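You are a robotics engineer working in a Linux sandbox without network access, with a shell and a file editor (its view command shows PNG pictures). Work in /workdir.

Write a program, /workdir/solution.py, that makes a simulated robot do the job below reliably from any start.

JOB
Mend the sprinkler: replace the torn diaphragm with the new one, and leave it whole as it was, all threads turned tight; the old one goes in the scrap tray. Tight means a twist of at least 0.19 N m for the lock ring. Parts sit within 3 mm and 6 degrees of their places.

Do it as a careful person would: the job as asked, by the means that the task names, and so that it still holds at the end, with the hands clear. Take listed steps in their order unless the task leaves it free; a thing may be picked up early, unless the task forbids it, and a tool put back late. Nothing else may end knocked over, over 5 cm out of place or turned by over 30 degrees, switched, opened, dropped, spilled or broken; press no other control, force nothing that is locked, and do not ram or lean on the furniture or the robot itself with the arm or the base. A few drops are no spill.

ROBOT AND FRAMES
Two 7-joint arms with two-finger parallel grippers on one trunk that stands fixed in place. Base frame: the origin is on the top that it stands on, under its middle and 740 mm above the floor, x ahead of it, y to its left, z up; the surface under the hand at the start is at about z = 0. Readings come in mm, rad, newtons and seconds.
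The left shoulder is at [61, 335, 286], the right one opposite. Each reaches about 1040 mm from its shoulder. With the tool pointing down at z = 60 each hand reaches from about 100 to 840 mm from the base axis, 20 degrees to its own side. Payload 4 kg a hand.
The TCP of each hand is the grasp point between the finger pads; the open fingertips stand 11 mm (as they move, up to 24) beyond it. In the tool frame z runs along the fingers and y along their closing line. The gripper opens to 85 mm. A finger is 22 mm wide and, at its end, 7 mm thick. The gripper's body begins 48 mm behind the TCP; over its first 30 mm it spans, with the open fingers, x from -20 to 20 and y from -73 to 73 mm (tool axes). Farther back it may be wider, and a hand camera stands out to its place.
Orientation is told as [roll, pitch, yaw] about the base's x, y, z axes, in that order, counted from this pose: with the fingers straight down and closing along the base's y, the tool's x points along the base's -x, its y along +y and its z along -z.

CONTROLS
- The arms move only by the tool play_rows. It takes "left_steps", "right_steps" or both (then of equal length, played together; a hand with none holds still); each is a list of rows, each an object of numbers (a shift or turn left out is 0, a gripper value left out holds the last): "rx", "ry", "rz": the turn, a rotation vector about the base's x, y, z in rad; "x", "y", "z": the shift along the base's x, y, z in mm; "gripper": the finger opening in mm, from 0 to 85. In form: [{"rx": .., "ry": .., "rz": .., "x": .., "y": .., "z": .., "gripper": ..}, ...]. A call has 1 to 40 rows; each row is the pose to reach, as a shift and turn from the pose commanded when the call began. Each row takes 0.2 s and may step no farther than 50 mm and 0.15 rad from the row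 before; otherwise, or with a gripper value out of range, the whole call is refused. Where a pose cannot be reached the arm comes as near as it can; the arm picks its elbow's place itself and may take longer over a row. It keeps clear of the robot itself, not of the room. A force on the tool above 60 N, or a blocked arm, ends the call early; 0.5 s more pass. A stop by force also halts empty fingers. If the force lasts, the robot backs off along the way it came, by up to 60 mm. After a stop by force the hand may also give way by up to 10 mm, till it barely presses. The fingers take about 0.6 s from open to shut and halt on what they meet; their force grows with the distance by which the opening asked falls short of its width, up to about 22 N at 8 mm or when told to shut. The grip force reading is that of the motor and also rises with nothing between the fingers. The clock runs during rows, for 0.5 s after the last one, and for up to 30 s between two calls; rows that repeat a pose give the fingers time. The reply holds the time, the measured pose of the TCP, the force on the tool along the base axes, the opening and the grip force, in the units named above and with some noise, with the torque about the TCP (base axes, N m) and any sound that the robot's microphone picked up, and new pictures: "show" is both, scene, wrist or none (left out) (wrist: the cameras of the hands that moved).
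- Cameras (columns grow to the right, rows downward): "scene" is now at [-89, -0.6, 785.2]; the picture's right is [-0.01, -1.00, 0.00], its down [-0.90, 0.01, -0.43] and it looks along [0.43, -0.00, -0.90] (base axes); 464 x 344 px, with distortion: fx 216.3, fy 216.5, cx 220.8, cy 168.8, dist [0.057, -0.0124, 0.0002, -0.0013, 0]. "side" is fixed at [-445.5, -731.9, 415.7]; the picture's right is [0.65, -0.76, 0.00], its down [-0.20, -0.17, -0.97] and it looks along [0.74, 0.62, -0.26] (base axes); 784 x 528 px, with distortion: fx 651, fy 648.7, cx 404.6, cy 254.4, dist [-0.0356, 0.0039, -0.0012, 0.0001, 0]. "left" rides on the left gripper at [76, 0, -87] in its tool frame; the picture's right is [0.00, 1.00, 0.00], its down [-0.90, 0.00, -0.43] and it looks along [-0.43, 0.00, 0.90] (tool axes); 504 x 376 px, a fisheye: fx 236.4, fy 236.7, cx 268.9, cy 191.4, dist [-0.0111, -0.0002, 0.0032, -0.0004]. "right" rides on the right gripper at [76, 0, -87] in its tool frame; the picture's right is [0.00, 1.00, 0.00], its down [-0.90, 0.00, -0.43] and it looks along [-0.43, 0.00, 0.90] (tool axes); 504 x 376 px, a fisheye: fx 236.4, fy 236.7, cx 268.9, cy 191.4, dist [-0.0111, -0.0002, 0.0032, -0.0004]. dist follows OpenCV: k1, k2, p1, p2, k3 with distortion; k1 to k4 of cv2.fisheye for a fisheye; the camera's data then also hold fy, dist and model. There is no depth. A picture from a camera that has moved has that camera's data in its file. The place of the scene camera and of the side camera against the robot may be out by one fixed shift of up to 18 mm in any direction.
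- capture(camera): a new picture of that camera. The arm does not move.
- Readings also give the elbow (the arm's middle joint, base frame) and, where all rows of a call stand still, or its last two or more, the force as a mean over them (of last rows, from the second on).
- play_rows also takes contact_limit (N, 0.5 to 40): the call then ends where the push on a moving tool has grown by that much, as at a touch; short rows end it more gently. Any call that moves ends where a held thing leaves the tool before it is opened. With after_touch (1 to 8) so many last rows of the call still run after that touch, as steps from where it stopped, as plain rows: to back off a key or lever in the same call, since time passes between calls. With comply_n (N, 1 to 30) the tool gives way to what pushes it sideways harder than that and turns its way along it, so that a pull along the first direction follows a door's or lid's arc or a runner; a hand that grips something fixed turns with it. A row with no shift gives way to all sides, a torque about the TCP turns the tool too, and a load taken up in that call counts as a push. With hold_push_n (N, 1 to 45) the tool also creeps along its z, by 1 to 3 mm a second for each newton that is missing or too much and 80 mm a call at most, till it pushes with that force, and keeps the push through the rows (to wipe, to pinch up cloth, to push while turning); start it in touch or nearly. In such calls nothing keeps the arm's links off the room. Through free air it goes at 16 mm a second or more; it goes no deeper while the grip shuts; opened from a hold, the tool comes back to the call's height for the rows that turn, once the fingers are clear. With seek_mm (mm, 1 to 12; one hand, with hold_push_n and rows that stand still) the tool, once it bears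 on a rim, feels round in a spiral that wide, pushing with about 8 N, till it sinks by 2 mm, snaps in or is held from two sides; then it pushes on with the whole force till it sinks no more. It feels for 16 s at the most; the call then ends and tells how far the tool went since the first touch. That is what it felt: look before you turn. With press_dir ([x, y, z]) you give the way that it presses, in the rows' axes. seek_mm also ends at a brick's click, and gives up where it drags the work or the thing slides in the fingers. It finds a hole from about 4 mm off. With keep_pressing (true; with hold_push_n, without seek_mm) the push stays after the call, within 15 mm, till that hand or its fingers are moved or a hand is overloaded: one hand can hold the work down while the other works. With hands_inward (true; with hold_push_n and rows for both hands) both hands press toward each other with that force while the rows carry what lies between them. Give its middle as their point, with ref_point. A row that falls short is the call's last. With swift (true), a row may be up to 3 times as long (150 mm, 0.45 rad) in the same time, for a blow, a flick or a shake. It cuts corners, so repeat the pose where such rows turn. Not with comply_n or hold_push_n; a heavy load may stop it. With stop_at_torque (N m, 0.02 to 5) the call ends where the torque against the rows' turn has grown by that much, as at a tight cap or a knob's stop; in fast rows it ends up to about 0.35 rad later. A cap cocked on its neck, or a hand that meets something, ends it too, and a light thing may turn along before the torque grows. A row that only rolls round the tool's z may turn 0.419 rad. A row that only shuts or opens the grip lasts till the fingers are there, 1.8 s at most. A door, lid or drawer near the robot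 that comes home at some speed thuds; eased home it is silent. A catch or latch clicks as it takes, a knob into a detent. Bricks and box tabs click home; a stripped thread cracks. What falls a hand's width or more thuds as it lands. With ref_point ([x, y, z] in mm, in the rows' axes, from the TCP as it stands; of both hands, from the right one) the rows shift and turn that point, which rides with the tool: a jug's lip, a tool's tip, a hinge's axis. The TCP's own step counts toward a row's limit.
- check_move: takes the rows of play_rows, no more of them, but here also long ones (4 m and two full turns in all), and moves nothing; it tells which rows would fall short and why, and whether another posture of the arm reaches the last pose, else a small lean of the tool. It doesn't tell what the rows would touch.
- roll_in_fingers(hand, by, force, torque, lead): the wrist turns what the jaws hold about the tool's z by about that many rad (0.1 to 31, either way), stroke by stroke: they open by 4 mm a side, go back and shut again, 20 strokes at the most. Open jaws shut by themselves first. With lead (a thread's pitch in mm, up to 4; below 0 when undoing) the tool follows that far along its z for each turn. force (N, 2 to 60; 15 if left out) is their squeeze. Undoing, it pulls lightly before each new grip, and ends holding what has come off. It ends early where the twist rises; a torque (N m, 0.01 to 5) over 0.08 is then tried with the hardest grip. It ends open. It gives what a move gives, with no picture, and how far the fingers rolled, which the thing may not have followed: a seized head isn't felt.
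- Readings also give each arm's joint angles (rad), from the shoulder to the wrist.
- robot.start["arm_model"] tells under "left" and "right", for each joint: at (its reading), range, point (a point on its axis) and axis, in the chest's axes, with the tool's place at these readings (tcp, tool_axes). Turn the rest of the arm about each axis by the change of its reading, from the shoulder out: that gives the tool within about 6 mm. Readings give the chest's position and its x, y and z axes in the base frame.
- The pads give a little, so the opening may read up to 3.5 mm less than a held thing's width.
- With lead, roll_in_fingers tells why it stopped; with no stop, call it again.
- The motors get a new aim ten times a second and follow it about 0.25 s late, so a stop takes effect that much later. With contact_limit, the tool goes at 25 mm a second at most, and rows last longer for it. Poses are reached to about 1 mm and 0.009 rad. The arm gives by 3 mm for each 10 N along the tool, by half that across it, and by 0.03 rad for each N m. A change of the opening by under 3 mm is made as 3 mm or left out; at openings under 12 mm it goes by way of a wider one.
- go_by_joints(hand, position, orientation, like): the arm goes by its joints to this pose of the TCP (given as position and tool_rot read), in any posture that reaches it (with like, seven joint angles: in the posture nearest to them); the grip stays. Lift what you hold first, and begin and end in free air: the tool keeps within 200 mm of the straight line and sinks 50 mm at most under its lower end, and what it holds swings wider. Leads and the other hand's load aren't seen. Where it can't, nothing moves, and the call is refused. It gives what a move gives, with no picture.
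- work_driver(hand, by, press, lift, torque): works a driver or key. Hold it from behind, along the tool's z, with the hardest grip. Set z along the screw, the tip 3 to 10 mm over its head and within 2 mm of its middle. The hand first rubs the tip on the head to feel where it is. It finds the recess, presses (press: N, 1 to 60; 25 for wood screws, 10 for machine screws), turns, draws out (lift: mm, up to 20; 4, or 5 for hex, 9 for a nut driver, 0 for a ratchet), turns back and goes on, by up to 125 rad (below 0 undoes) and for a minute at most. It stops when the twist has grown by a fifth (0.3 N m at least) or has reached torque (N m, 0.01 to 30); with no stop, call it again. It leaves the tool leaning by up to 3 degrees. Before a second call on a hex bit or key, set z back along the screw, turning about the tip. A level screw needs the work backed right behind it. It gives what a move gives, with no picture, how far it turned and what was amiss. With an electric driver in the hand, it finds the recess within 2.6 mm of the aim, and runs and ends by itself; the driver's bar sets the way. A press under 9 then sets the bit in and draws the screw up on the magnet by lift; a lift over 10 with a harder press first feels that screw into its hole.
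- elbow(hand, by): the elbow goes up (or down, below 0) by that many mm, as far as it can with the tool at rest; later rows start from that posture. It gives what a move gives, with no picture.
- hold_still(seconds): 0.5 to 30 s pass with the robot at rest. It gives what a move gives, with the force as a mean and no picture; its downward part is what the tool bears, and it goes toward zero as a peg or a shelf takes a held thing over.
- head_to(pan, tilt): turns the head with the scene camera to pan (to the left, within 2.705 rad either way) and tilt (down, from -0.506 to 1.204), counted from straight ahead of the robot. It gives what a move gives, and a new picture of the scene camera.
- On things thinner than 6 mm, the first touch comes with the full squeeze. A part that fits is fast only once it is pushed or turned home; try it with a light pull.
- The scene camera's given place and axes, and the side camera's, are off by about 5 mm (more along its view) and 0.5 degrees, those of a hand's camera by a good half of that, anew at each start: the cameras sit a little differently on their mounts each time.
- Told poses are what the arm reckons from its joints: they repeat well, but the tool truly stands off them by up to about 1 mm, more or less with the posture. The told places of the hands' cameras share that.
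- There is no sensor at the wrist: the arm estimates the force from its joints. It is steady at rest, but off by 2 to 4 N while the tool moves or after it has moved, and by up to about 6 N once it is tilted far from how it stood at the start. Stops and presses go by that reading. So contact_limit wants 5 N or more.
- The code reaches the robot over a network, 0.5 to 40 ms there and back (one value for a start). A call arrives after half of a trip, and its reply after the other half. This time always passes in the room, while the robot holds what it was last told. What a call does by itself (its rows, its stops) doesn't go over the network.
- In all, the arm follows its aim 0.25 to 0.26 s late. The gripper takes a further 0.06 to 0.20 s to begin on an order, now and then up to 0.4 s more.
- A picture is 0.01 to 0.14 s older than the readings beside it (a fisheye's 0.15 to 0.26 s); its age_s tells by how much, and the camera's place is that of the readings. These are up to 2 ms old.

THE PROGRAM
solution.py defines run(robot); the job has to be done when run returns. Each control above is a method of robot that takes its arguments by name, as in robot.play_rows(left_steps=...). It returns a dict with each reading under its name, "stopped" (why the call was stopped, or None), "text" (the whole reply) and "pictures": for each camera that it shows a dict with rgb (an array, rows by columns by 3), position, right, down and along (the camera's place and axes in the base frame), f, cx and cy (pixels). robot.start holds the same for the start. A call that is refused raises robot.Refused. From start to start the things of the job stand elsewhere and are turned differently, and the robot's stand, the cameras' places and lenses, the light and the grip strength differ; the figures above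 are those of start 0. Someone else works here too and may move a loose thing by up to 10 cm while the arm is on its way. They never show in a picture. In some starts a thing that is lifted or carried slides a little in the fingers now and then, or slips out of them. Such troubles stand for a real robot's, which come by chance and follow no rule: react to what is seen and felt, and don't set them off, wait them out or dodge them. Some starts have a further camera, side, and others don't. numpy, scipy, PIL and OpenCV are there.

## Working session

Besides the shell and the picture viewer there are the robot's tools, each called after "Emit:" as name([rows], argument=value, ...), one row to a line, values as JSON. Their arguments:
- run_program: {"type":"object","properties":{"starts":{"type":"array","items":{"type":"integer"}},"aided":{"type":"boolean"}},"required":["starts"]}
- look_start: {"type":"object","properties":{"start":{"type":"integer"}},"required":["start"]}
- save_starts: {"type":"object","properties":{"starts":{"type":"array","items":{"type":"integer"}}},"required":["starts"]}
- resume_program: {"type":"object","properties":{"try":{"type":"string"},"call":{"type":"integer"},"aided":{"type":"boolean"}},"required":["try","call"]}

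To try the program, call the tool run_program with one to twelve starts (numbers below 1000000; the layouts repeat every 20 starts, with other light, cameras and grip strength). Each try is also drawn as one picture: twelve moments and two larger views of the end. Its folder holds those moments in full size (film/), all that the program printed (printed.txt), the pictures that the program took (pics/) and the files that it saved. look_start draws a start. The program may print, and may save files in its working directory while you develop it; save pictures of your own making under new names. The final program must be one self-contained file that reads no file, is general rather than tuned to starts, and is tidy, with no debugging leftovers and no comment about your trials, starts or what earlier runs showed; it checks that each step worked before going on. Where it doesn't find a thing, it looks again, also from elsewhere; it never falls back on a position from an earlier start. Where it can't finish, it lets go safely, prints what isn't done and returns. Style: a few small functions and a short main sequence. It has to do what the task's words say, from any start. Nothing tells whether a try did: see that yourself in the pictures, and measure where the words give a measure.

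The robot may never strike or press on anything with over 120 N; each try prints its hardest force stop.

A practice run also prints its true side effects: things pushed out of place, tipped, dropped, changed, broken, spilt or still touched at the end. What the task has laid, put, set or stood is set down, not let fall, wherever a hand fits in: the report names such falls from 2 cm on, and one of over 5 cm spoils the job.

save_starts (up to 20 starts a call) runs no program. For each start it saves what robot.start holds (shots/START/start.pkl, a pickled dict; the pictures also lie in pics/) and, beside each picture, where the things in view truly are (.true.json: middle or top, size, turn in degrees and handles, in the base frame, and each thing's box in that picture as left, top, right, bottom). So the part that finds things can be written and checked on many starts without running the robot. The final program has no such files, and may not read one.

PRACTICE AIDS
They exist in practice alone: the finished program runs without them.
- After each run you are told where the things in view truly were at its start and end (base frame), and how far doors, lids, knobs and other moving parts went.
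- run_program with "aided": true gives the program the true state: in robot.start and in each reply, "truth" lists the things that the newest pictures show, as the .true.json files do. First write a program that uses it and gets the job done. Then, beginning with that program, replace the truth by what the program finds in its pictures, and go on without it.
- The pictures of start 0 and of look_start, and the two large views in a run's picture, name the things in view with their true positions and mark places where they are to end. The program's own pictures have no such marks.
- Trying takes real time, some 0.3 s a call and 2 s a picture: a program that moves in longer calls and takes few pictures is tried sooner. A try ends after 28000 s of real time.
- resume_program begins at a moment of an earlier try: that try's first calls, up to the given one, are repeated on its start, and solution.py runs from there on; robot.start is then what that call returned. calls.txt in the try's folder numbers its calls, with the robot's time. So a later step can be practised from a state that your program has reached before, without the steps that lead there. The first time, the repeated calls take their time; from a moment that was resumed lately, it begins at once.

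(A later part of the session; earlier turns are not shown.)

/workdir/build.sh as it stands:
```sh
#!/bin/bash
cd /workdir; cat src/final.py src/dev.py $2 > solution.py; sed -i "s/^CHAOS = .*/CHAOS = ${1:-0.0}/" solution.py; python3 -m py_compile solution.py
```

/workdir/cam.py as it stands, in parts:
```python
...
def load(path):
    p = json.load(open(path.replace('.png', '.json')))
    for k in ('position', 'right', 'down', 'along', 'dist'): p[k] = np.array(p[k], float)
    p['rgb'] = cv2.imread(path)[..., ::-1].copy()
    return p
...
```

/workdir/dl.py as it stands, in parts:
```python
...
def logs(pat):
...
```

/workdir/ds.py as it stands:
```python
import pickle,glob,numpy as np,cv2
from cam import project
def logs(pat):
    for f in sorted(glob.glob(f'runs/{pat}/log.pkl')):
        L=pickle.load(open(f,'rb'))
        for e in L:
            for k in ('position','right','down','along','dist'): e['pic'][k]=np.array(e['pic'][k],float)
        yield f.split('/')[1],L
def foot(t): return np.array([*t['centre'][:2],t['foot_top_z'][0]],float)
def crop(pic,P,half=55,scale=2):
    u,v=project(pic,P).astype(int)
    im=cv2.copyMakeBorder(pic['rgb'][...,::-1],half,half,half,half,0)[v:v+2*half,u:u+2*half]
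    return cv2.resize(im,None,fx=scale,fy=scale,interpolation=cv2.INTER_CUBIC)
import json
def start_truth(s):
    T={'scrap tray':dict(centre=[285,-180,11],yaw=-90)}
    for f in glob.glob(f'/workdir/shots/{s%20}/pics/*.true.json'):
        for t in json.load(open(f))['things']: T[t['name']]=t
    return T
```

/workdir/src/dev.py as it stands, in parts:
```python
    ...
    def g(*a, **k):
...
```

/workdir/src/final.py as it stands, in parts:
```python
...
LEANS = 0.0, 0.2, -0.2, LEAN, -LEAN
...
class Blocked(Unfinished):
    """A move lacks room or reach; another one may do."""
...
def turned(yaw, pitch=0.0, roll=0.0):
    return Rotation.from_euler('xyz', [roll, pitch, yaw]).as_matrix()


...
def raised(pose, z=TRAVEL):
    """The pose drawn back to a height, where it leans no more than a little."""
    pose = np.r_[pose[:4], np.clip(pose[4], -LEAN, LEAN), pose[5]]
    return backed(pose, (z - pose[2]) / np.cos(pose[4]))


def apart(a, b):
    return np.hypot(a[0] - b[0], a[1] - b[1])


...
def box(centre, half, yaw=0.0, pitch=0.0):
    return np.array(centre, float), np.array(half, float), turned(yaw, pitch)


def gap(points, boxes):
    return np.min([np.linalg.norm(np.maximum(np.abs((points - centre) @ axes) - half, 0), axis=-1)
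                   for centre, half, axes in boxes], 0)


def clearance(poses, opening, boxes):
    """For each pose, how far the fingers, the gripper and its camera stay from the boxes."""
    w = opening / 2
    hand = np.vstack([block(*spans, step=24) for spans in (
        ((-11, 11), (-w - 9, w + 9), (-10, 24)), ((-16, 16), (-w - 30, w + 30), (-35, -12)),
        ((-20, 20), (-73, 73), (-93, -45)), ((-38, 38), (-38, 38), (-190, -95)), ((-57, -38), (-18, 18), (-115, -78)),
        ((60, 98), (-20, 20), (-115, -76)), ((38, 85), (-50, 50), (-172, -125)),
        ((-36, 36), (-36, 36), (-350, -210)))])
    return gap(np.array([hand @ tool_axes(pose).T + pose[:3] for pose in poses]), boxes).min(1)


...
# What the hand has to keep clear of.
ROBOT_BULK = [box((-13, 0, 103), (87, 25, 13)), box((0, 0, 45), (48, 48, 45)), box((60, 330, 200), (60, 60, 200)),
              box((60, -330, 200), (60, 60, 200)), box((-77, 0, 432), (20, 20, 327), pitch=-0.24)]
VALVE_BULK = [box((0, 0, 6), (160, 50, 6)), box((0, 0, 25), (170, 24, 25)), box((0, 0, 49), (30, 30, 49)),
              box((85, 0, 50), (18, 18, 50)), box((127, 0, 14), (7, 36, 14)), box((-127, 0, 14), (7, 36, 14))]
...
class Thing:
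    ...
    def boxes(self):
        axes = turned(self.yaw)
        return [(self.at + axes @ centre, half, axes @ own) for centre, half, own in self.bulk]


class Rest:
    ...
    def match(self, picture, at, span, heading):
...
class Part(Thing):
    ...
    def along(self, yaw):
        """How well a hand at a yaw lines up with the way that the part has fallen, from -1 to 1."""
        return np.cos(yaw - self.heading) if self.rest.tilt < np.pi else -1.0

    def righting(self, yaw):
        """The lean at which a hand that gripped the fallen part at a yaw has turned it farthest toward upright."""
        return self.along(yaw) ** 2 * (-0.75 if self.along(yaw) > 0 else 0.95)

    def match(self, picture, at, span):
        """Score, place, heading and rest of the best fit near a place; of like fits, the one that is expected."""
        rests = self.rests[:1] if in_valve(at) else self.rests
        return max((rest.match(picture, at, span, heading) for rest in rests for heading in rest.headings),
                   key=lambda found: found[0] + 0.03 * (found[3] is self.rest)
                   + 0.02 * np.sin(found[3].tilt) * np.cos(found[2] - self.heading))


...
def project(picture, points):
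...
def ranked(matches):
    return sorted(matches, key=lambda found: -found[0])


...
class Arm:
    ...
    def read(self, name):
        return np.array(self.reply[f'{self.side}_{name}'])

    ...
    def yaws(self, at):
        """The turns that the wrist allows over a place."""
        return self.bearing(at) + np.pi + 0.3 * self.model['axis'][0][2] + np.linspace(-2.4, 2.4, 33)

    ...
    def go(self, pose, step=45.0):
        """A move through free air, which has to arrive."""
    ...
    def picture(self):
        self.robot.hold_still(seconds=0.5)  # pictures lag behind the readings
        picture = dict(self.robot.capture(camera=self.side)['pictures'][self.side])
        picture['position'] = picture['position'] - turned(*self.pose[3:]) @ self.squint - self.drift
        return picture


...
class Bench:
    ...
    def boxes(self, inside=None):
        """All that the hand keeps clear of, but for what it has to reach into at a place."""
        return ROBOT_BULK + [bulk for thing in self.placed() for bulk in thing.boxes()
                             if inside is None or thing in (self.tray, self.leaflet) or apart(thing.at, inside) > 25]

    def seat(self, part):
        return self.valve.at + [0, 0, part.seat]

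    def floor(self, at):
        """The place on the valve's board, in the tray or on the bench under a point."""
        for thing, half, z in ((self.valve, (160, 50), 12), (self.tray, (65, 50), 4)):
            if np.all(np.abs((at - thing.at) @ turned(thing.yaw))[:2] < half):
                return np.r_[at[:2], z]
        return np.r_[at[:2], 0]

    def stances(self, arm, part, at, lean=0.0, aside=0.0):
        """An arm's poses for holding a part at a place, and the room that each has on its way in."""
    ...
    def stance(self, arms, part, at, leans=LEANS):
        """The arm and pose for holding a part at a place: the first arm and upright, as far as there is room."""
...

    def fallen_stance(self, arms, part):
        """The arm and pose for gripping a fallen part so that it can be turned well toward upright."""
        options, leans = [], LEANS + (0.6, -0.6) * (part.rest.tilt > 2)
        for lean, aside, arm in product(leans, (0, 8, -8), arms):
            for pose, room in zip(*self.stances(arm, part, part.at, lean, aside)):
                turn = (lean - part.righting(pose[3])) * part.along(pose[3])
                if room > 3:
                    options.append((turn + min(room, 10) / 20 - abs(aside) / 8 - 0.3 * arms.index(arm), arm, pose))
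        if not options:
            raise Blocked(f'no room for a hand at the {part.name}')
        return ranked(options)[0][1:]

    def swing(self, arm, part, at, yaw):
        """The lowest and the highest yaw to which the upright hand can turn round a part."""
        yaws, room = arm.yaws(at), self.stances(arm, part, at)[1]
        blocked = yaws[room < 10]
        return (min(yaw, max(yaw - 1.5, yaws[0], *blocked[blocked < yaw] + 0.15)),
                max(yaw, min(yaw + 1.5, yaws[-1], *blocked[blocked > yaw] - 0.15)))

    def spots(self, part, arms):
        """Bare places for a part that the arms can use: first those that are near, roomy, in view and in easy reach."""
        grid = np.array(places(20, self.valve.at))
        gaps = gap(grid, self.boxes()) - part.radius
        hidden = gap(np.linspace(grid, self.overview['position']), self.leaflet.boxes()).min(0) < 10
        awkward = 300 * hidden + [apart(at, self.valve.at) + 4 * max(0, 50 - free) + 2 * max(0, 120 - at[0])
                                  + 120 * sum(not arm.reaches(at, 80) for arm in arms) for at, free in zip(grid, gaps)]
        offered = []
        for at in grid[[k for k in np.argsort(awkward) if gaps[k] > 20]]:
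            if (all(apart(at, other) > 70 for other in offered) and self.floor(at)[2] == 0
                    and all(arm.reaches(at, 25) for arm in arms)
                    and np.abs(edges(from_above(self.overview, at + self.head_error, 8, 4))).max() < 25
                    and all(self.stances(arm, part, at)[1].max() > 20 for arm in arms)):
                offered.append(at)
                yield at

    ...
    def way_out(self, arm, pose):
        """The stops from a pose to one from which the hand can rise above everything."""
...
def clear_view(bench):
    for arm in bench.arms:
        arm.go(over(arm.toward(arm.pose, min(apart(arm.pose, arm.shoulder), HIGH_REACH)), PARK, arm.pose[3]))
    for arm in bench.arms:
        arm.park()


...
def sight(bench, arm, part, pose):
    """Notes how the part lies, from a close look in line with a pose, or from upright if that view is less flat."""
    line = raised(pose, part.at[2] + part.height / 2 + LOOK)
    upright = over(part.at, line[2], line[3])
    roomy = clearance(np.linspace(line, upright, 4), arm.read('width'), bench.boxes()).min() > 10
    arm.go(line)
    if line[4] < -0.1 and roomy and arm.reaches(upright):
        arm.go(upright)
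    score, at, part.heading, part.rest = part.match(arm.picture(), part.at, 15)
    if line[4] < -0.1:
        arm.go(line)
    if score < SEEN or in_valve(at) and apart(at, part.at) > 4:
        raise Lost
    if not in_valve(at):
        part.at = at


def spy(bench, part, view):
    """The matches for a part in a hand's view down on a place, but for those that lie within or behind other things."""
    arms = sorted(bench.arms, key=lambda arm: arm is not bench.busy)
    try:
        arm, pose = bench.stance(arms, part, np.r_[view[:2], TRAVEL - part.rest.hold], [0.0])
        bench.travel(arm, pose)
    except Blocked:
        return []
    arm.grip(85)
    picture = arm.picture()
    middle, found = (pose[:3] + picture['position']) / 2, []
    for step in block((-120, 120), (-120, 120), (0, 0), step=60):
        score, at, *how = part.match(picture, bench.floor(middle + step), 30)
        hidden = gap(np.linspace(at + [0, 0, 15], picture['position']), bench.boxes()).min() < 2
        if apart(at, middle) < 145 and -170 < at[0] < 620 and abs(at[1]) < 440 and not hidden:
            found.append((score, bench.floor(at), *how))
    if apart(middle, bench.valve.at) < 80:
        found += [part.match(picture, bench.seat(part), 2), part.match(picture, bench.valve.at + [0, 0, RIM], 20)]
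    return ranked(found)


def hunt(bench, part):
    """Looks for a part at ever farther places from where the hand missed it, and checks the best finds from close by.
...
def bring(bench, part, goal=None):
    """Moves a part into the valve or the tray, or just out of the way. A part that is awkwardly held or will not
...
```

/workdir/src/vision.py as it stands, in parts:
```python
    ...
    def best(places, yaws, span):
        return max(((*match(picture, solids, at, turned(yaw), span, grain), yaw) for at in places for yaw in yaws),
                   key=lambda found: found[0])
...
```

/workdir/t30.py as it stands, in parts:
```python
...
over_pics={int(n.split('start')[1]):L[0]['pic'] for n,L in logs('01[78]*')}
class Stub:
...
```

```bash
cd /workdir && cat > t51.py <<'EOF'
# real landing places: present planner against wider options
import t30
from t30 import *
D=pickle.load(open('falls.pkl','rb'))
def fall(d):
    st=int(d['run'].split('start')[1])%20
    r=Stub(); r.start=pickle.load(open(f'shots/{st}/start.pkl','rb')); T=start_truth(st); b=Bench(r); t30.out=[]
    for th,n in ((b.valve,'lock ring'),(b.tray,'scrap tray'),(b.leaflet,'leaflet')):
        th.at=np.r_[T[n]['centre'][:2],0.]; th.yaw=np.radians(T[n]['yaw'])
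    for p in b.parts: p.at=d['parts'][p.name]
    b.overview=dict(over_pics[0],rgb=np.zeros((344,464,3),np.uint8)); clear_view(b)
    p=[p for p in b.parts if p.name.split()[0]==d['part']][0]; t=d['t']
    p.at=b.floor(np.array(t['centre'])); tilt=np.radians(t['tilt']); p.rest=min(p.rests,key=lambda r:abs(r.tilt-tilt)); p.heading=0.
    return b,p
def room(b,p,leans,extra=24,asides=(0,8,-8)):
    p.opening=lambda at:p.rest.width+extra; best=(0,)
    for l in leans:
        for x in (asides if p.fallen else (0,)):
            for arm in b.arms:
                P,R=b.stances(arm,p,p.at,l,x); best=max(best,(R.max(),l,x,arm.side,P[R.argmax()][3]))
                if best[0]>10: return best
    return best
def show(r): return '%.0f'%r[0]+('(l%.2f a%d %s y%.1f)'%(r[1],r[2],r[3][0],r[4]) if r[0] else '')
if __name__=='__main__':
  for k,d in enumerate(D):
    if k%2!=int(sys.argv[1]) or d['t']['centre'][2]>50 or d['t']['centre'][2]<0 and d['t']['tilt']<170: continue
    b,p=fall(d); base=LEANS+(.6,-.6)*(p.rest.tilt>2)
    r0=room(b,p,base)
    if r0[0]>6: continue
    rel=(p.at-b.valve.at)@turned(b.valve.yaw); g=lambda B:gap(p.at[None]+[0,0,7],B)[0]
    wide=LEANS+(.5,-.5,.65,-.65,.8,-.8,.95,-.95)
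    print(k,d['run'],d['cause'],p.name[:6],d['t']['tilt'],p.at.astype(int),'rel',rel[:2].astype(int),'dleaf %.0f drob %.0f dtray %.0f'%(g(b.leaflet.boxes()),g(ROBOT_BULK),g(b.tray.boxes())),
      '| now',show(r0),'wide',show(room(b,p,wide)),'all',show(room(b,p,wide,14,(0,6,-6,11,-11))),flush=True)
EOF
export OMP_NUM_THREADS=1; (timeout 560 python3 t51.py 0 > /tmp/o1 2>&1 &) ; timeout 560 python3 t51.py 1 > /tmp/o2 2>&1; sleep 20; cat /tmp/o1 /tmp/o2
```

```text
14 026_start30 chaos torn d 136 [189   2   0] rel [ 67 -71] dleaf 294 drob 141 dtray 161 | now 4(l0.20 a0 l y3.1) wide 4(l0.20 a0 l y3.1) all 5(l0.00 a-11 l y0.4)
20 026_start47 chaos spring 90 [ 68 -19   0] rel [ 88 -92] dleaf 288 drob 20 dtray 145 | now 0 wide 0 all 0
24 029_start30 chaos new di 136 [165   4   0] rel [ 65 -95] dleaf 318 drob 117 dtray 183 | now 5(l0.00 a-8 r y5.3) wide 5(l0.00 a-8 r y5.3) all 6(l0.00 a11 l y2.3)
32 030_start62 chaos torn d 135 [235 -76   0] rel [96 74] dleaf 117 drob 188 dtray 39 | now 3(l0.00 a-8 r y2.9) wide 3(l0.00 a-8 r y2.9) all 6(l0.00 a-11 r y3.7)
40 032_start81 chaos spring 90 [234 212  12] rel [-92 -25] dleaf 269 drob 128 dtray 248 | now 0 wide 0 all 0
44 032_start87 chaos new di 116 [ 129 -100    0] rel [170 -31] dleaf 213 drob 96 dtray 64 | now 0 wide 0 all 4(l-0.20 a-11 l y1.3)
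54 033_start112 real spring 90 [333  40   0] rel [-19 123] dleaf 7 drob 272 dtray 155 | now 4(l0.20 a8 r y3.0) wide 4(l0.20 a8 r y3.0) all 6(l0.20 a11 l y3.1)
56 041_start174 real bonnet 180 [ 108 -269    0] rel [ 388 -152] dleaf 433 drob 1 dtray 259 | now 0 wide 0 all 0
13 026_start23 chaos spring 90 [521 -18   0] rel [-101   57] dleaf 114 drob 455 dtray 237 | now 4(l-0.20 a8 r y4.8) wide 4(l-0.20 a8 r y4.8) all 7(l-0.20 a11 r y4.8)
23 029_start23 chaos bonnet 100 [ 765 -158    0] rel [-345  197] dleaf 11 drob 655 dtray 481 | now 5(l0.20 a-8 r y3.5) wide 5(l0.20 a-8 r y3.5) all 7(l0.20 a-11 r y3.5)
27 029_start47 chaos new di 20 [93  4  0] rel [ 65 -67] dleaf 268 drob 45 dtray 140 | now 0 wide 0 all 0
39 032_start81 chaos spring 90 [234 212  12] rel [-92 -25] dleaf 269 drob 128 dtray 248 | now 0 wide 0 all 0
41 032_start81 chaos spring 90 [234 212  12] rel [-92 -25] dleaf 269 drob 128 dtray 248 | now 0 wide 0 all 0
43 032_start85 chaos torn d 136 [392 -48   0] rel [118  81] dleaf 146 drob 329 dtray 17 | now 4(l0.00 a-8 l y2.7) wide 4(l0.00 a-8 l y2.7) all 4(l0.00 a-11 l y3.9)
51 032_start95 chaos spring 90 [ 24 -47   0] rel [ 166 -236] dleaf 427 drob 0 dtray 311 | now 0 wide 0 all 0
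57 041_start182 real spring 90 [ 206 -162    0] rel [182  45] dleaf 147 drob 138 dtray 29 | now 3(l-0.35 a0 l y-0.5) wide 6(l-0.65 a8 r y2.6) all 6(l-0.20 a-11 l y1.4)
61 050_start215 real spring 90 [53 -3  0] rel [ 122 -207] dleaf 395 drob 5 dtray 282 | now 0 wide 0 all 4(l0.95 a11 r y6.2)
```

```bash
cd /workdir && cat > t52.py <<'EOF'
from t51 import *
t30.ROBOT_BULK[1:2]=[box((0,0,45),(46,19,45),y) for y in np.radians([0,45,90,135])]
rng=np.random.default_rng(0)
wide=LEANS+(.5,-.5,.65,-.65,.8,-.8,.95,-.95)
if sys.argv[1]=='0':
  for k in (20,27,44,51,61):
    b,p=fall(D[k])
    print(k,p.at,'now',show(room(b,p,LEANS)),'.6',show(room(b,p,LEANS+(.6,-.6))),'wide',show(room(b,p,wide)),'a11',show(room(b,p,wide,24,(11,-11))),'op',show(room(b,p,wide,14,(8,-8))),flush=True)
else:
  for a in (-100,-80,-60,-40,-20,0,30,60):
    b,p=fall(D[61]); p.at=54*turned(np.radians(a))[:,0]
    print(a,p.at,'now',show(room(b,p,LEANS)),'.6',show(room(b,p,LEANS+(.6,-.6))),'wide',show(room(b,p,wide)),'a11',show(room(b,p,wide,24,(11,-11))),flush=True)
EOF
export OMP_NUM_THREADS=1; (timeout 500 python3 t52.py 0 > /tmp/o1 2>&1 &) ; timeout 500 python3 t52.py 1 > /tmp/o2 2>&1; sleep 10; cat /tmp/o1 /tmp/o2
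```

```text
20 [ 68. -19.   0.] now 0 .6 0 wide 0 a11 0 op 0
27 [93.  4.  0.] now 0 .6 0 wide 0 a11 0 op 0
44 [ 129. -100.    0.] now 0 .6 0 wide 0 a11 4(l0.80 a11 l y3.7) op 0
51 [ 24. -47.   0.] now 0 .6 0 wide 0 a11 4(l-0.35 a-11 l y2.1) op 0
61 [53. -3.  0.] now 0 .6 0 wide 3(l0.95 a8 r y6.2) a11 6(l0.95 a11 l y0.0) op 4(l0.95 a8 l y-0.1)
-100 [ -9.4 -53.2  -0. ] now 0 .6 0 wide 0 a11 6(l-0.35 a-11 l y1.5)
-80 [  9.4 -53.2  -0. ] now 0 .6 0 wide 0 a11 6(l-0.35 a-11 l y1.6)
-60 [ 27.  -46.8  -0. ] now 0 .6 0 wide 0 a11 5(l-0.35 a-11 l y2.2)
-40 [ 41.4 -34.7  -0. ] now 0 .6 0 wide 4(l0.95 a8 l y-0.7) a11 7(l0.95 a11 l y-0.7)
-20 [ 50.7 -18.5  -0. ] now 0 .6 0 wide 4(l0.95 a8 l y-0.3) a11 7(l0.95 a11 l y-0.3)
0 [54.  0.  0.] now 0 .6 3(l0.60 a8 l y0.1) wide 4(l0.95 a8 l y0.1) a11 7(l0.80 a11 r y6.2)
30 [46.8 27.   0. ] now 0 .6 0 wide 4(l0.95 a8 r y7.0) a11 7(l0.95 a11 r y7.0)
60 [27.  46.8  0. ] now 0 .6 0 wide 0 a11 5(l-0.35 a-11 r y4.0)
```

```bash
cd /workdir && ls src; for f in src/x*.py src/extra*.py src/res*.py; do [ -f $f ] && echo "== $f" && head -40 $f; done 2>/dev/null | head -120; sed -n 118,130p runs/050_start215/calls.txt
```

```text
aid1.py
dev.py
exp1.py
exp2.py
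exp3.py
final.py
final_mid.py
final_v1.py
final_v2.py
final_v3.py
motion.py
swing.py
vision.py
118 218.9 s play_rows
119 220.2 s play_rows
120 221.0 s play_rows
121 222.1 s play_rows
122 223.4 s play_rows
123 224.1 s go_by_joints
124 225.2 s play_rows
125 226.0 s play_rows
126 227.3 s play_rows
127 229.0 s go_by_joints
128 230.5 s play_rows
129 231.5 s hold_still
130 231.6 s capture
```

```bash
cd /workdir && ls runs | cut -d_ -f1 | uniq -c | tr '\n' ' '; echo; ls -t *.py /tmp/*.py 2>/dev/null | head -30 | tr '\n' ' '; echo; d=$(ls -d runs/04[3-6]* | tail -1); echo $d; sed -n '/pickle.dump(_LOG/,$p' $d/solution.py | head -60
```

```text
      1 002       1 003       1 004       1 005       1 006       1 007       1 008       1 009       1 010       1 011       1 012       1 013       2 014       1 015       2 016       2 017      10 018       3 019       2 020       6 021       6 022       1 023       2 024       3 025       4 026       4 027       4 028       6 029       8 030      12 031      10 032      12 033      12 034      12 035       1 036       1 037       1 038       3 039      12 040      12 041       1 042       1 043       1 044       1 045       1 046      12 047       2 049      12 050 
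t52.py t51.py t50.py solution.py t49.py t48.py t47.py t46.py t41.py t39.py t10.py t45.py t44.py t43.py t42.py t40.py t38.py t37.py t36.py t35.py t34.py t33.py t32.py t31.py t25.py t30.py t29.py fits.py t28.py tr.py 
runs/046_start112
```

```bash
cd /workdir && ls runs/046_start112 runs/042*; tail -40 runs/046_start112/solution.py | cut -c1-260; ls /workdir/*.pkl /tmp/*.py 2>/dev/null
```

```text
runs/042_start186:
calls.txt
film
film.png
pics
printed.txt
solution.py

runs/046_start112:
calls.txt
film
film.png
pics
printed.txt
solution.py
import numpy as np
def run(robot):
    s=robot.start; side='left' if s['left_position'][2]<200 else 'right'
    show=lambda r:print(r['time'],r[side+'_position'],r[side+'_contact_force'],r[side+'_width'],(r['stopped'] or '')[30:110],[l for l in r['text'].split('\n') if 'since' in l])
    show(s)
    show(robot.play_rows(**{side+'_steps':[{'z':0.0}]*2},hold_push_n=6,seek_mm=2.5))
    robot.play_rows(**{side+'_steps':[{'gripper':s[side+'_width']+12}]*2})
    robot.play_rows(**{side+'_steps':[{'z':20.},{'z':50.}]})
    r=robot.capture(camera=side); print([(t['name'],t['centre'],t['tilt'],t['foot_top_z']) for t in r['truth'] if t.get('centre',[0]*3)[2]>50 and t['name']!='leaflet'])
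/tmp/f.py
/workdir/d_close.pkl
/workdir/d_diaphragm.pkl
/workdir/d_lock_ring.pkl
/workdir/d_tray.pkl
/workdir/d_valve.pkl
/workdir/d_valve_bonnet.pkl
/workdir/falls.pkl
/workdir/t20.pkl
```

```bash
cd /workdir && cp src/final.py src/final_v4.py && python3 - <<'EOF'
p='src/final.py'; s=open(p).read()
def rep(a,b):
    global s
    assert s.count(a)==1,a
    s=s.replace(a,b)
a=s.index("    def fallen_stance("); b=s.index("    def swing(")
s=s[:a]+'''    def fallen_stance(self, arms, part):
        """The arm and pose for gripping a fallen part so that it can be turned well toward upright.

        In a tight place the hand may lean far, and take the part with the very edge of its fingers.
        """
        options, usual = [], LEANS + (0.6, -0.6) * (part.rest.tilt > 2)
        for leans, asides in ((usual, (0, 8, -8)), (LEANS + (0.6, 0.8, 0.95), (11, -11))):
            for lean, aside, arm in product(leans, asides, arms):
                for pose, room in zip(*self.stances(arm, part, part.at, lean, aside)):
                    worth = (lean - part.righting(pose[3])) * part.along(pose[3]) + min(room, 10) / 20 - abs(aside) / 8
                    options += [(worth - 0.3 * arms.index(arm), arm, pose)] if room > 3 else []
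            if options:
                return ranked(options)[0][1:]
        raise Blocked(f'no room for a hand at the {part.name}')

'''+s[b:]
rep("""ROBOT_BULK = [box((-13, 0, 103), (87, 25, 13)), box((0, 0, 45), (48, 48, 45)), box((60, 330, 200), (60, 60, 200)),
              box((60, -330, 200), (60, 60, 200)), box((-77, 0, 432), (20, 20, 327), pitch=-0.24)]""",
"""ROBOT_BULK = [box((-13, 0, 103), (87, 25, 13)), box((-77, 0, 432), (20, 20, 327), pitch=-0.24),
              *[box((0, 0, 45), (46, 19, 45), yaw) for yaw in np.radians([0, 45, 90, 135])],
              *[box((60, 330 * side, 200), (60, 60, 200)) for side in (-1, 1)]]""")
rep("box((0, 0, 25), (170, 24, 25))","box((0, 0, 25), (170, 21, 25))")
open(p,'w').write(s)
EOF
awk 'length>120' src/final.py
cat > mkres.py <<'EOF'
# writes an extra that resumes after a fall: python3 mkres.py k   (k indexes falls.pkl)
import pickle,sys,base64,zlib,os,numpy as np,cv2
from ds import start_truth
d=pickle.load(open('falls.pkl','rb'))[int(sys.argv[1])]; n=d['run']; st=int(n.split('start')[1])
L=pickle.load(open(f'runs/{n}/log2.pkl','rb')); e=L[d['pic']]; T=start_truth(st%20)
s0=pickle.load(open(f'shots/{st%20}/start.pkl','rb'))
things=e['parts'].get('things') or [(np.r_[T[k]['centre'][:2],0.],np.radians(T[k]['yaw'])) for k in ('lock ring','scrap tray','leaflet')]
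S=dict(model=s0['arm_model'],things=things,parts=e['parts'],side=e['side'],pose=e['pose'],squint=e['squint'],drift=e.get('drift',np.zeros(3)),over=L[0]['pic'],part=d['part'],first=[x['side'] for x in L if 'centre' in x['tag']][-1])
open('src/x.py','w').write('''
import base64,zlib
_S=pickle.loads(zlib.decompress(base64.b64decode(%r)))
def _run(robot):
    robot.start=dict(robot.start,arm_model=_S['model']); b=Bench(robot)
    for t,v in zip((b.valve,b.tray,b.leaflet),_S['things']): t.at,t.yaw=v
    for p in b.parts: p.at=_S['parts'][p.name]
    b.overview=dict(_S['over'],rgb=cv2.imdecode(_S['over']['rgb'],1)); b.arms.sort(key=lambda a:a.side!=_S['first'])
    arm=b.busy=[a for a in b.arms if a.side==_S['side']][0]; arm.pose=_S['pose']; arm.squint=_S['squint']; arm.drift=_S['drift']
    b.yaw=b.arms[0].yaws(b.valve.at).mean(); b.yaw=b.stance(b.arms[:1],b.ring,b.seat(b.ring),[0.])[1][3]
    part=[p for p in b.parts if p.name.split()[0]==_S['part']][0]
    try:
        hunt(b,part); bring(b,part); print('laid aside',part.at,part.fallen)
    except Unfinished as x: print('FAILED',x)
'''%base64.b64encode(zlib.compress(pickle.dumps(S))))
os.system('./build.sh 0.0 src/x.py'); print(n,'call',e['call'],d['part'],d['t']['centre'])
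EOF
python3 mkres.py 61
```

```text
050_start215 call 130 spring [53.0, -3.0, 7.0]
```

Emit:
resume_program(try="050_start215", call=130, aided=true)

```text
start 215: the program ran to its end; ended at 1300 s after 418 calls; force stops 0; side effects: none; picture: runs/051_start215/film.png
truly, at the start (base frame, mm): diaphragm middle [158.0, -123.0, 11.0], turned 76.0 degrees; valve bonnet middle [260.0, 120.0, 80.0], turned -90.0 degrees; lock ring middle [260.0, 120.0, 60.0], turned -90.0 degrees; valve scrap top [385.0, -80.0, 4.0], turned -90.0 degrees; leaflet middle [538.0, 216.0, 133.0], turned -87.0 degrees; scrap tray middle [385.0, -80.0, 11.0], turned -90.0 degrees
truly, at the end (base frame, mm): diaphragm middle [158.0, -123.0, 11.0], turned 76.0 degrees; valve bonnet middle [380.0, 200.0, 19.0], turned -92.0 degrees; lock ring middle [380.0, 100.0, 10.0], turned -113.0 degrees; torn diaphragm middle [260.0, 120.0, 69.0], turned -90.0 degrees; valve scrap top [385.0, -80.0, 4.0], turned -90.0 degrees; leaflet middle [538.0, 216.0, 133.0], turned -87.0 degrees; long divider middle [331.0, -810.0, 24.0], turned -90.0 degrees; long divider middle [298.0, -810.0, 24.0], turned -90.0 degrees; short divider middle [265.0, -810.0, 24.0], turned -90.0 degrees; short divider middle [232.0, -810.0, 24.0], turned -90.0 degrees; slotted block middle [265.0, -810.0, 9.0], turned -90.0 degrees; name plate middle [199.0, -810.0, 25.0], turned -90.0 degrees
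FAILED the spring is nowhere to be seen and reached
```

```bash
cd /workdir; grep -v "way_out\|PIC" runs/051_start215/trace.txt | cut -c1-190 | head -24; grep -n "sight\|!!\|REFUSED\|NOTE" runs/051_start215/trace.txt | cut -c1-220 | head; cat > t53.py <<'EOF'
from t51 import *
b,p=fall(D[61]); p.at=np.array([54.5,-5.9,0]); p.heading=5.5
t=time.time()
try:
    arm,pose=b.fallen_stance(b.arms,p); print(arm.side,pose,raised(pose),time.time()-t)
    print(b.way_out(arm,raised(pose)))
except Exception as x: print(repr(x))
EOF
python3 t53.py
```

```text
   0.0 hunt  spring
 235.9   = best (0.53,[52.74 -6.77  0.  ],5.24,tilt90) (0.37,[205.75 -26.15   0.  ],0.00,tilt0)
 245.3   = best (0.56,[53.86 -5.08  0.  ],1.57,tilt90) (0.56,[53.88 -5.01  0.  ],1.57,tilt90)
 254.5   = best (0.40,[216.46 -35.42  12.  ],0.26,tilt90) (0.21,[293.76 -82.89   0.  ],0.00,tilt0)
 264.6   = best (0.38,[313.01  91.29   0.  ],0.00,tilt0) (0.35,[295.54  41.79  12.  ],0.00,tilt0)
 292.1   = best (0.46,[222.86 208.    12.  ],0.00,tilt0) (0.45,[257.36 107.72  62.  ],0.00,tilt0)
 321.4   = best (0.31,[ 135.49 -122.62    0.  ],0.00,tilt0) (0.22,[ -52.78 -206.88    0.  ],0.00,tilt90)
 334.3   VIA [  40.   -120.    165.      1.98    0.      0.  ] [  40.  -120.   165.     0.2    0.     0. ] [127.38  10.01 165.     0.2    0.35   0.  ]
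 341.5   POSTURE 0.78 [ 0.21  0.63 -1.22  2.06  0.32  0.85  1.38] [ 0.7   0.35 -0.43  2.06 -0.26  0.86  1.99] left
 342.9   sight  left spring [78.98  0.07 29.65  0.2   0.95  0.  ]
 345.1     = fit 0.09 [ 46.67 -10.16   0.  ] rest 1 heading 119
 345.1   !! sight Lost 
 352.2   POSTURE 0.59 [ 1.24  0.58  0.2   1.53 -0.13  1.03  0.11] [ 0.87  0.62 -0.39  1.52  0.26  1.05 -0.21] left
 354.8   = best (0.32,[ 349.98 -134.98    4.  ],1.57,tilt90) (0.26,[332.53 -73.03   0.  ],2.36,tilt90)
 383.7   = best (0.56,[52.52  4.99  0.  ],1.83,tilt90) (0.37,[216.16  84.42  12.  ],1.57,tilt90)
 395.4   = best (0.39,[315.3 176.9   0. ],0.00,tilt0) (0.38,[262.32 107.38  62.  ],0.00,tilt0)
 425.8   = best (0.27,[ 336.67 -266.2     0.  ],1.57,tilt90) (0.22,[ 245.5  -358.89    0.  ],1.57,tilt90)
 438.4   = best (0.41,[445.27  52.8    0.  ],0.00,tilt0) (0.41,[532.35  -0.41   0.  ],0.00,tilt0)
 449.4   = best (0.19,[ 336.62 -381.84    0.  ],1.57,tilt90) (0.19,[ 421.12 -278.56    0.  ],1.57,tilt90)
 455.6   VIA [ 280.   -240.    165.      2.09    0.      0.  ] [  80.   -120.    165.      2.05    0.      0.  ] [ -80.   -120.    165.      2.02    0.      0.  ]
 463.8   = best (0.47,[-138.66  -95.79    0.  ],0.00,tilt0) (0.47,[-124.7  -196.95    0.  ],3.14,tilt90)
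 477.9   = best (0.44,[ 325.93 -126.08    0.  ],1.57,tilt90) (0.35,[ 424.25 -134.31    4.  ],1.83,tilt90)
 505.9   = best (0.51,[220.33 202.94  12.  ],0.00,tilt0) (0.51,[220.09 203.19  12.  ],0.00,tilt0)
 513.2   VIA [160.   240.   165.     3.04   0.     0.  ] [160.   200.   165.     3.05   0.     0.  ] [169.31 206.59 165.     3.07   0.35   0.  ]
20: 342.9   sight  left spring [78.98  0.07 29.65  0.2   0.95  0.  ]
23: 345.1   !! sight Lost 
51: 517.8   sight  right spring [214.18 203.38  41.76   3.07   0.35   0.  ]
58: 528.9   !! way_out Blocked no way out for the left arm
143:1300.4 !! hunt Unfinished the spring is nowhere to be seen and reached
left [ 76.4 -19.2  29.6  -0.5   0.9   0. ] [118.7 -44.8 165.   -0.5   0.3   0. ] 6.125953435897827
[array([118.7, -44.8, 165. ,  -0.5,   0.3,   0. ]), array([120. , -40. , 165. ,  -0.5,   0. ,   0. ])]
```

```bash
cd /workdir && python3 - <<'EOF'
from t43 import *
L=dict(logs('051_start215'))['051_start215']
ims=[]
for e in L:
    if 'sight' in e['tag']:
        p=e['pic']; im=cv2.resize(p['rgb'][...,::-1],None,fx=1.6,fy=1.6,interpolation=cv2.INTER_CUBIC)
        u,v=project(p,np.array([[53,-3,7.]])); cv2.circle(im,(int(1.6*u[0]),int(1.6*v[0])),30,(0,0,255),1); ims.append(im); print(e['pose'],p['position'])
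cv2.imwrite('/tmp/a.png',np.hstack(ims[:2]))
EOF
sed -n 48,60p runs/051_start215/trace.txt | cut -c1-200
```

```text
[96.27  3.62 78.    0.2   0.35  0.  ] [ 55.54  -3.34 185.2 ]
[196.61 204.64  90.     3.07   0.35   0.  ] [238.6 201.6 197.9]
 505.9   PIC 15 #134 right dia[158, -123, 0] spr[53, -3, -2]/90 bon[380, 200, 0] rin[380, 100, 0] torn[260, 120, 58] tra[385, -80, 0]
 505.9   = best (0.51,[220.33 202.94  12.  ],0.00,tilt0) (0.51,[220.09 203.19  12.  ],0.00,tilt0)
 513.2   VIA [160.   240.   165.     3.04   0.     0.  ] [160.   200.   165.     3.05   0.     0.  ] [169.31 206.59 165.     3.07   0.35   0.  ]
 517.8   sight  right spring [214.18 203.38  41.76   3.07   0.35   0.  ]
 519.8     PIC 16 #142 right dia[158, -123, 0] spr[53, -3, -2]/90 bon[380, 200, 0] rin[380, 100, 0] torn[260, 120, 58] tra[385, -80, 0]
 519.8     = fit 0.49 [221.63 212.89  12.  ] 
 522.3   VIA [169.31 206.59 165.     3.07   0.35   0.  ] [160.   200.   165.     2.99   0.     0.  ] [-80.   120.   165.     2.91   0.     0.  ]
 528.9   PIC 17 #149 right dia[158, -123, 0] spr[53, -3, -2]/90 bon[380, 200, 0] rin[380, 100, 0]
 528.9   = best (0.51,[-146.5    87.01    0.  ],0.00,tilt0) (0.48,[-127.38  127.49    0.  ],0.00,tilt0)
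 528.9   = swing (1.17,1.62)
 528.9   !! way_out Blocked no way out for the left arm
 567.3   PIC 18 #155 right dia[158, -123, 0] spr[53, -3, -2]/90 bon[380, 200, 0] rin[380, 100, 0] torn[260, 120, 58] tra[385, -80, 0]
 567.3   = best (0.45,[448.68  14.01   0.  ],0.00,tilt0) (0.44,[440.68 198.96   0.  ],0.00,tilt0)
```

View /tmp/a.png

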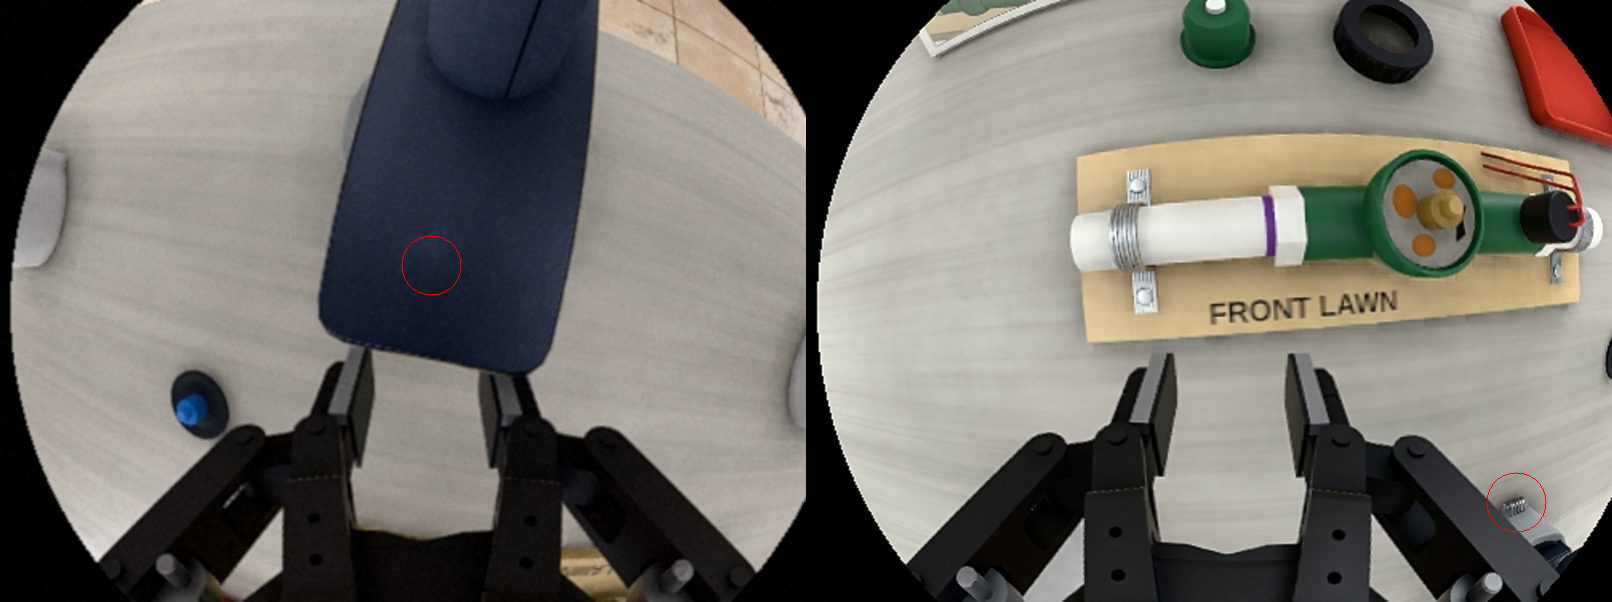

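```bash
cd /workdir && python3 - <<'EOF'
p='src/final.py'; s=open(p).read()
def rep(a,b):
    global s
    assert s.count(a)==1,a
    s=s.replace(a,b)
rep('''def clearance(poses''','''def hidden(at, picture, boxes):
    """Whether one of the boxes stands between a camera and what lies at a place."""
    return gap(np.linspace(at + [0, 0, 15], picture['position']), boxes).min(0) < 2


def clearance(poses''')
rep('''        hidden = gap(np.linspace(at + [0, 0, 15], picture['position']), bench.boxes()).min() < 2
        if apart(at, middle) < 145 and -170 < at[0] < 620 and abs(at[1]) < 440 and not hidden:
''','''        on_bench = -170 < at[0] < 620 and abs(at[1]) < 440
        if apart(at, middle) < 145 and on_bench and not hidden(at, picture, bench.boxes()):
''')
rep('''        hidden = gap(np.linspace(grid, self.overview['position']), self.leaflet.boxes()).min(0) < 10
        awkward = 300 * hidden + [''','''        unseen = gap(np.linspace(grid, self.overview['position']), self.leaflet.boxes()).min(0) < 10
        awkward = 300 * unseen + [''')
rep('''    score, at, part.heading, part.rest = part.match(arm.picture(), part.at, 15)
    if line[4] < -0.1:
        arm.go(line)
''','''    picture = arm.picture()
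    if line[4] < -0.1:
        arm.go(line)
    if hidden(part.at, picture, ROBOT_BULK):
        return
    score, at, part.heading, part.rest = part.match(picture, part.at, 15)
''')
open(p,'w').write(s)
EOF
awk 'length>120' src/final.py; python3 mkres.py 61
```

```text
050_start215 call 130 spring [53.0, -3.0, 7.0]
```

Emit:
resume_program(try="050_start215", call=130, aided=true)

```text
start 215: the program ran to its end; ended at 1481 s after 495 calls; force stops 0; side effects: none; picture: runs/052_start215/film.png
truly, at the start (base frame, mm): diaphragm middle [158.0, -123.0, 11.0], turned 76.0 degrees; valve bonnet middle [260.0, 120.0, 80.0], turned -90.0 degrees; lock ring middle [260.0, 120.0, 60.0], turned -90.0 degrees; valve scrap top [385.0, -80.0, 4.0], turned -90.0 degrees; leaflet middle [538.0, 216.0, 133.0], turned -87.0 degrees; scrap tray middle [385.0, -80.0, 11.0], turned -90.0 degrees
truly, at the end (base frame, mm): diaphragm middle [158.0, -123.0, 11.0], turned 76.0 degrees; valve spring middle [53.0, -3.0, 7.0], turned 179.0 degrees; valve bonnet middle [380.0, 200.0, 19.0], turned -92.0 degrees; lock ring middle [380.0, 100.0, 10.0], turned -113.0 degrees; torn diaphragm middle [260.0, 120.0, 69.0], turned -90.0 degrees; valve scrap top [385.0, -80.0, 4.0], turned -90.0 degrees; leaflet middle [538.0, 216.0, 133.0], turned -87.0 degrees; long divider middle [331.0, -810.0, 24.0], turned -90.0 degrees; long divider middle [298.0, -810.0, 24.0], turned -90.0 degrees; short divider middle [265.0, -810.0, 24.0], turned -90.0 degrees; short divider middle [232.0, -810.0, 24.0], turned -90.0 degrees; slotted block middle [265.0, -810.0, 9.0], turned -90.0 degrees; name plate middle [199.0, -810.0, 25.0], turned -90.0 degrees
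FAILED the spring is nowhere to be seen and reached
```

```bash
cd /workdir && d=$(ls -d runs/* | tail -1); grep -v "way_out\|= best" $d/trace.txt | sed 's/ dia\[[^]]*\]//; s/ bon\[.*//' | cut -c1-190 | head -40
```

```text
   0.0 hunt  spring
 235.9   PIC 0 #6 left spr[53, -3, -2]/90
 245.1   PIC 1 #12 left spr[53, -3, -2]/90
 254.8   PIC 2 #18 left spr[53, -3, -2]/90
 265.3   PIC 3 #24 left spr[53, -3, -2]/90
 292.5   PIC 4 #37 right spr[53, -3, -2]/90
 321.8   PIC 5 #50 left spr[53, -3, -2]/90
 335.2   VIA [  40.   -120.    165.      1.98    0.      0.  ] [  40.   -120.    165.     -0.25    0.      0.  ] [125.24 -24.   165.    -0.25   0.35   0.  ]
 342.9   POSTURE 0.80 [ 0.42  0.79 -1.21  1.83  0.43  1.11  1.64] [ 0.86  0.48 -0.4   1.84 -0.13  1.05  2.23] left
 344.2   sight  left spring [ 77.38 -11.71  29.65  -0.25   0.95   0.  ]
 346.3     PIC 6 #58 left spr[53, -3, -2]/90
 346.3 bring  spring
 346.3   take  spring (left,right)
 357.3     sight  left spring [ 77.38 -11.71  29.65  -0.25   0.95   0.  ]
 359.6       PIC 7 #65 left spr[53, -3, -2]/90
 361.2     . #66    [109.  -19.6  53.7] yaw -0.250 w 38.0 F [-0.1 -2.   0.2] Tz -0.09
 363.5     . #67 [10]   [ 76.7 -11.4  29.8] yaw -0.250 w 37.7 F [-0.9 -2.7  0.6] Tz -0.01
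 366.0   !! take Lost 
 366.0   hunt  spring
 367.8     . #70    [125.8 -24.1 165.4] yaw -0.255 w 11.9 F [-0.4 -1.6 -1. ] Tz -0.25
 367.8     VIA [125.24 -24.   165.    -0.25   0.35   0.  ] [120.   -40.   165.     2.22   0.     0.  ] [ 77.38 -11.71 165.     2.22   0.     0.  ]
 375.1     POSTURE 0.59 [ 1.67  0.27  0.19  2.06 -0.07  0.81 -0.53] [ 1.19  0.3  -0.4   2.05  0.15  0.82 -0.76] left
 377.7     PIC 8 #76 left spr[53, -3, -2]/90
 388.1     PIC 9 #82 left spr[53, -3, -2]/90
 399.8     PIC 10 #88 left spr[53, -3, -2]/90
 409.9     PIC 11 #94 left spr[53, -3, -2]/90
 438.6     PIC 12 #107 right spr[53, -3, -2]/90
 448.7     PIC 13 #113 right spr[53, -3, -2]/90
 478.4     PIC 14 #126 left spr[53, -3, -2]/90
 484.2     VIA [ -80.   -120.    165.      2.02    0.      0.  ] [ 80.   -80.   165.     2.01   0.     0.  ] [280.     0.   165.     2.01   0.     0.  ]
 490.3     PIC 15 #133 left spr[53, -3, -2]/90
 518.4     PIC 16 #146 right spr[53, -3, -2]/90
 524.6     VIA [-80.   120.   165.     2.91   0.     0.  ] [ 40.   120.   165.     2.66   0.     0.  ] [ 280.  -120.   165.     2.1    0.     0. ]
 533.7     PIC 17 #153 right spr[53, -3, -2]/90
 533.7     = swing (1.17,1.62)
 569.9     PIC 18 #159 right spr[53, -3, -2]/90
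 599.1     PIC 19 #172 left spr[53, -3, -2]/90
 599.1     = swing (2.17,2.92)
 657.5     PIC 20 #186 right spr[53, -3, -2]/90
 664.7     VIA [160.   240.   165.     3.04   0.     0.  ] [200.   200.   165.     3.06   0.     0.  ] [190.63 205.69 165.     3.07   0.2    0.  ]
```

```bash
cd /workdir && cp src/final_v4.py src/final.py && ./build.sh
```

```text
(no output)
```

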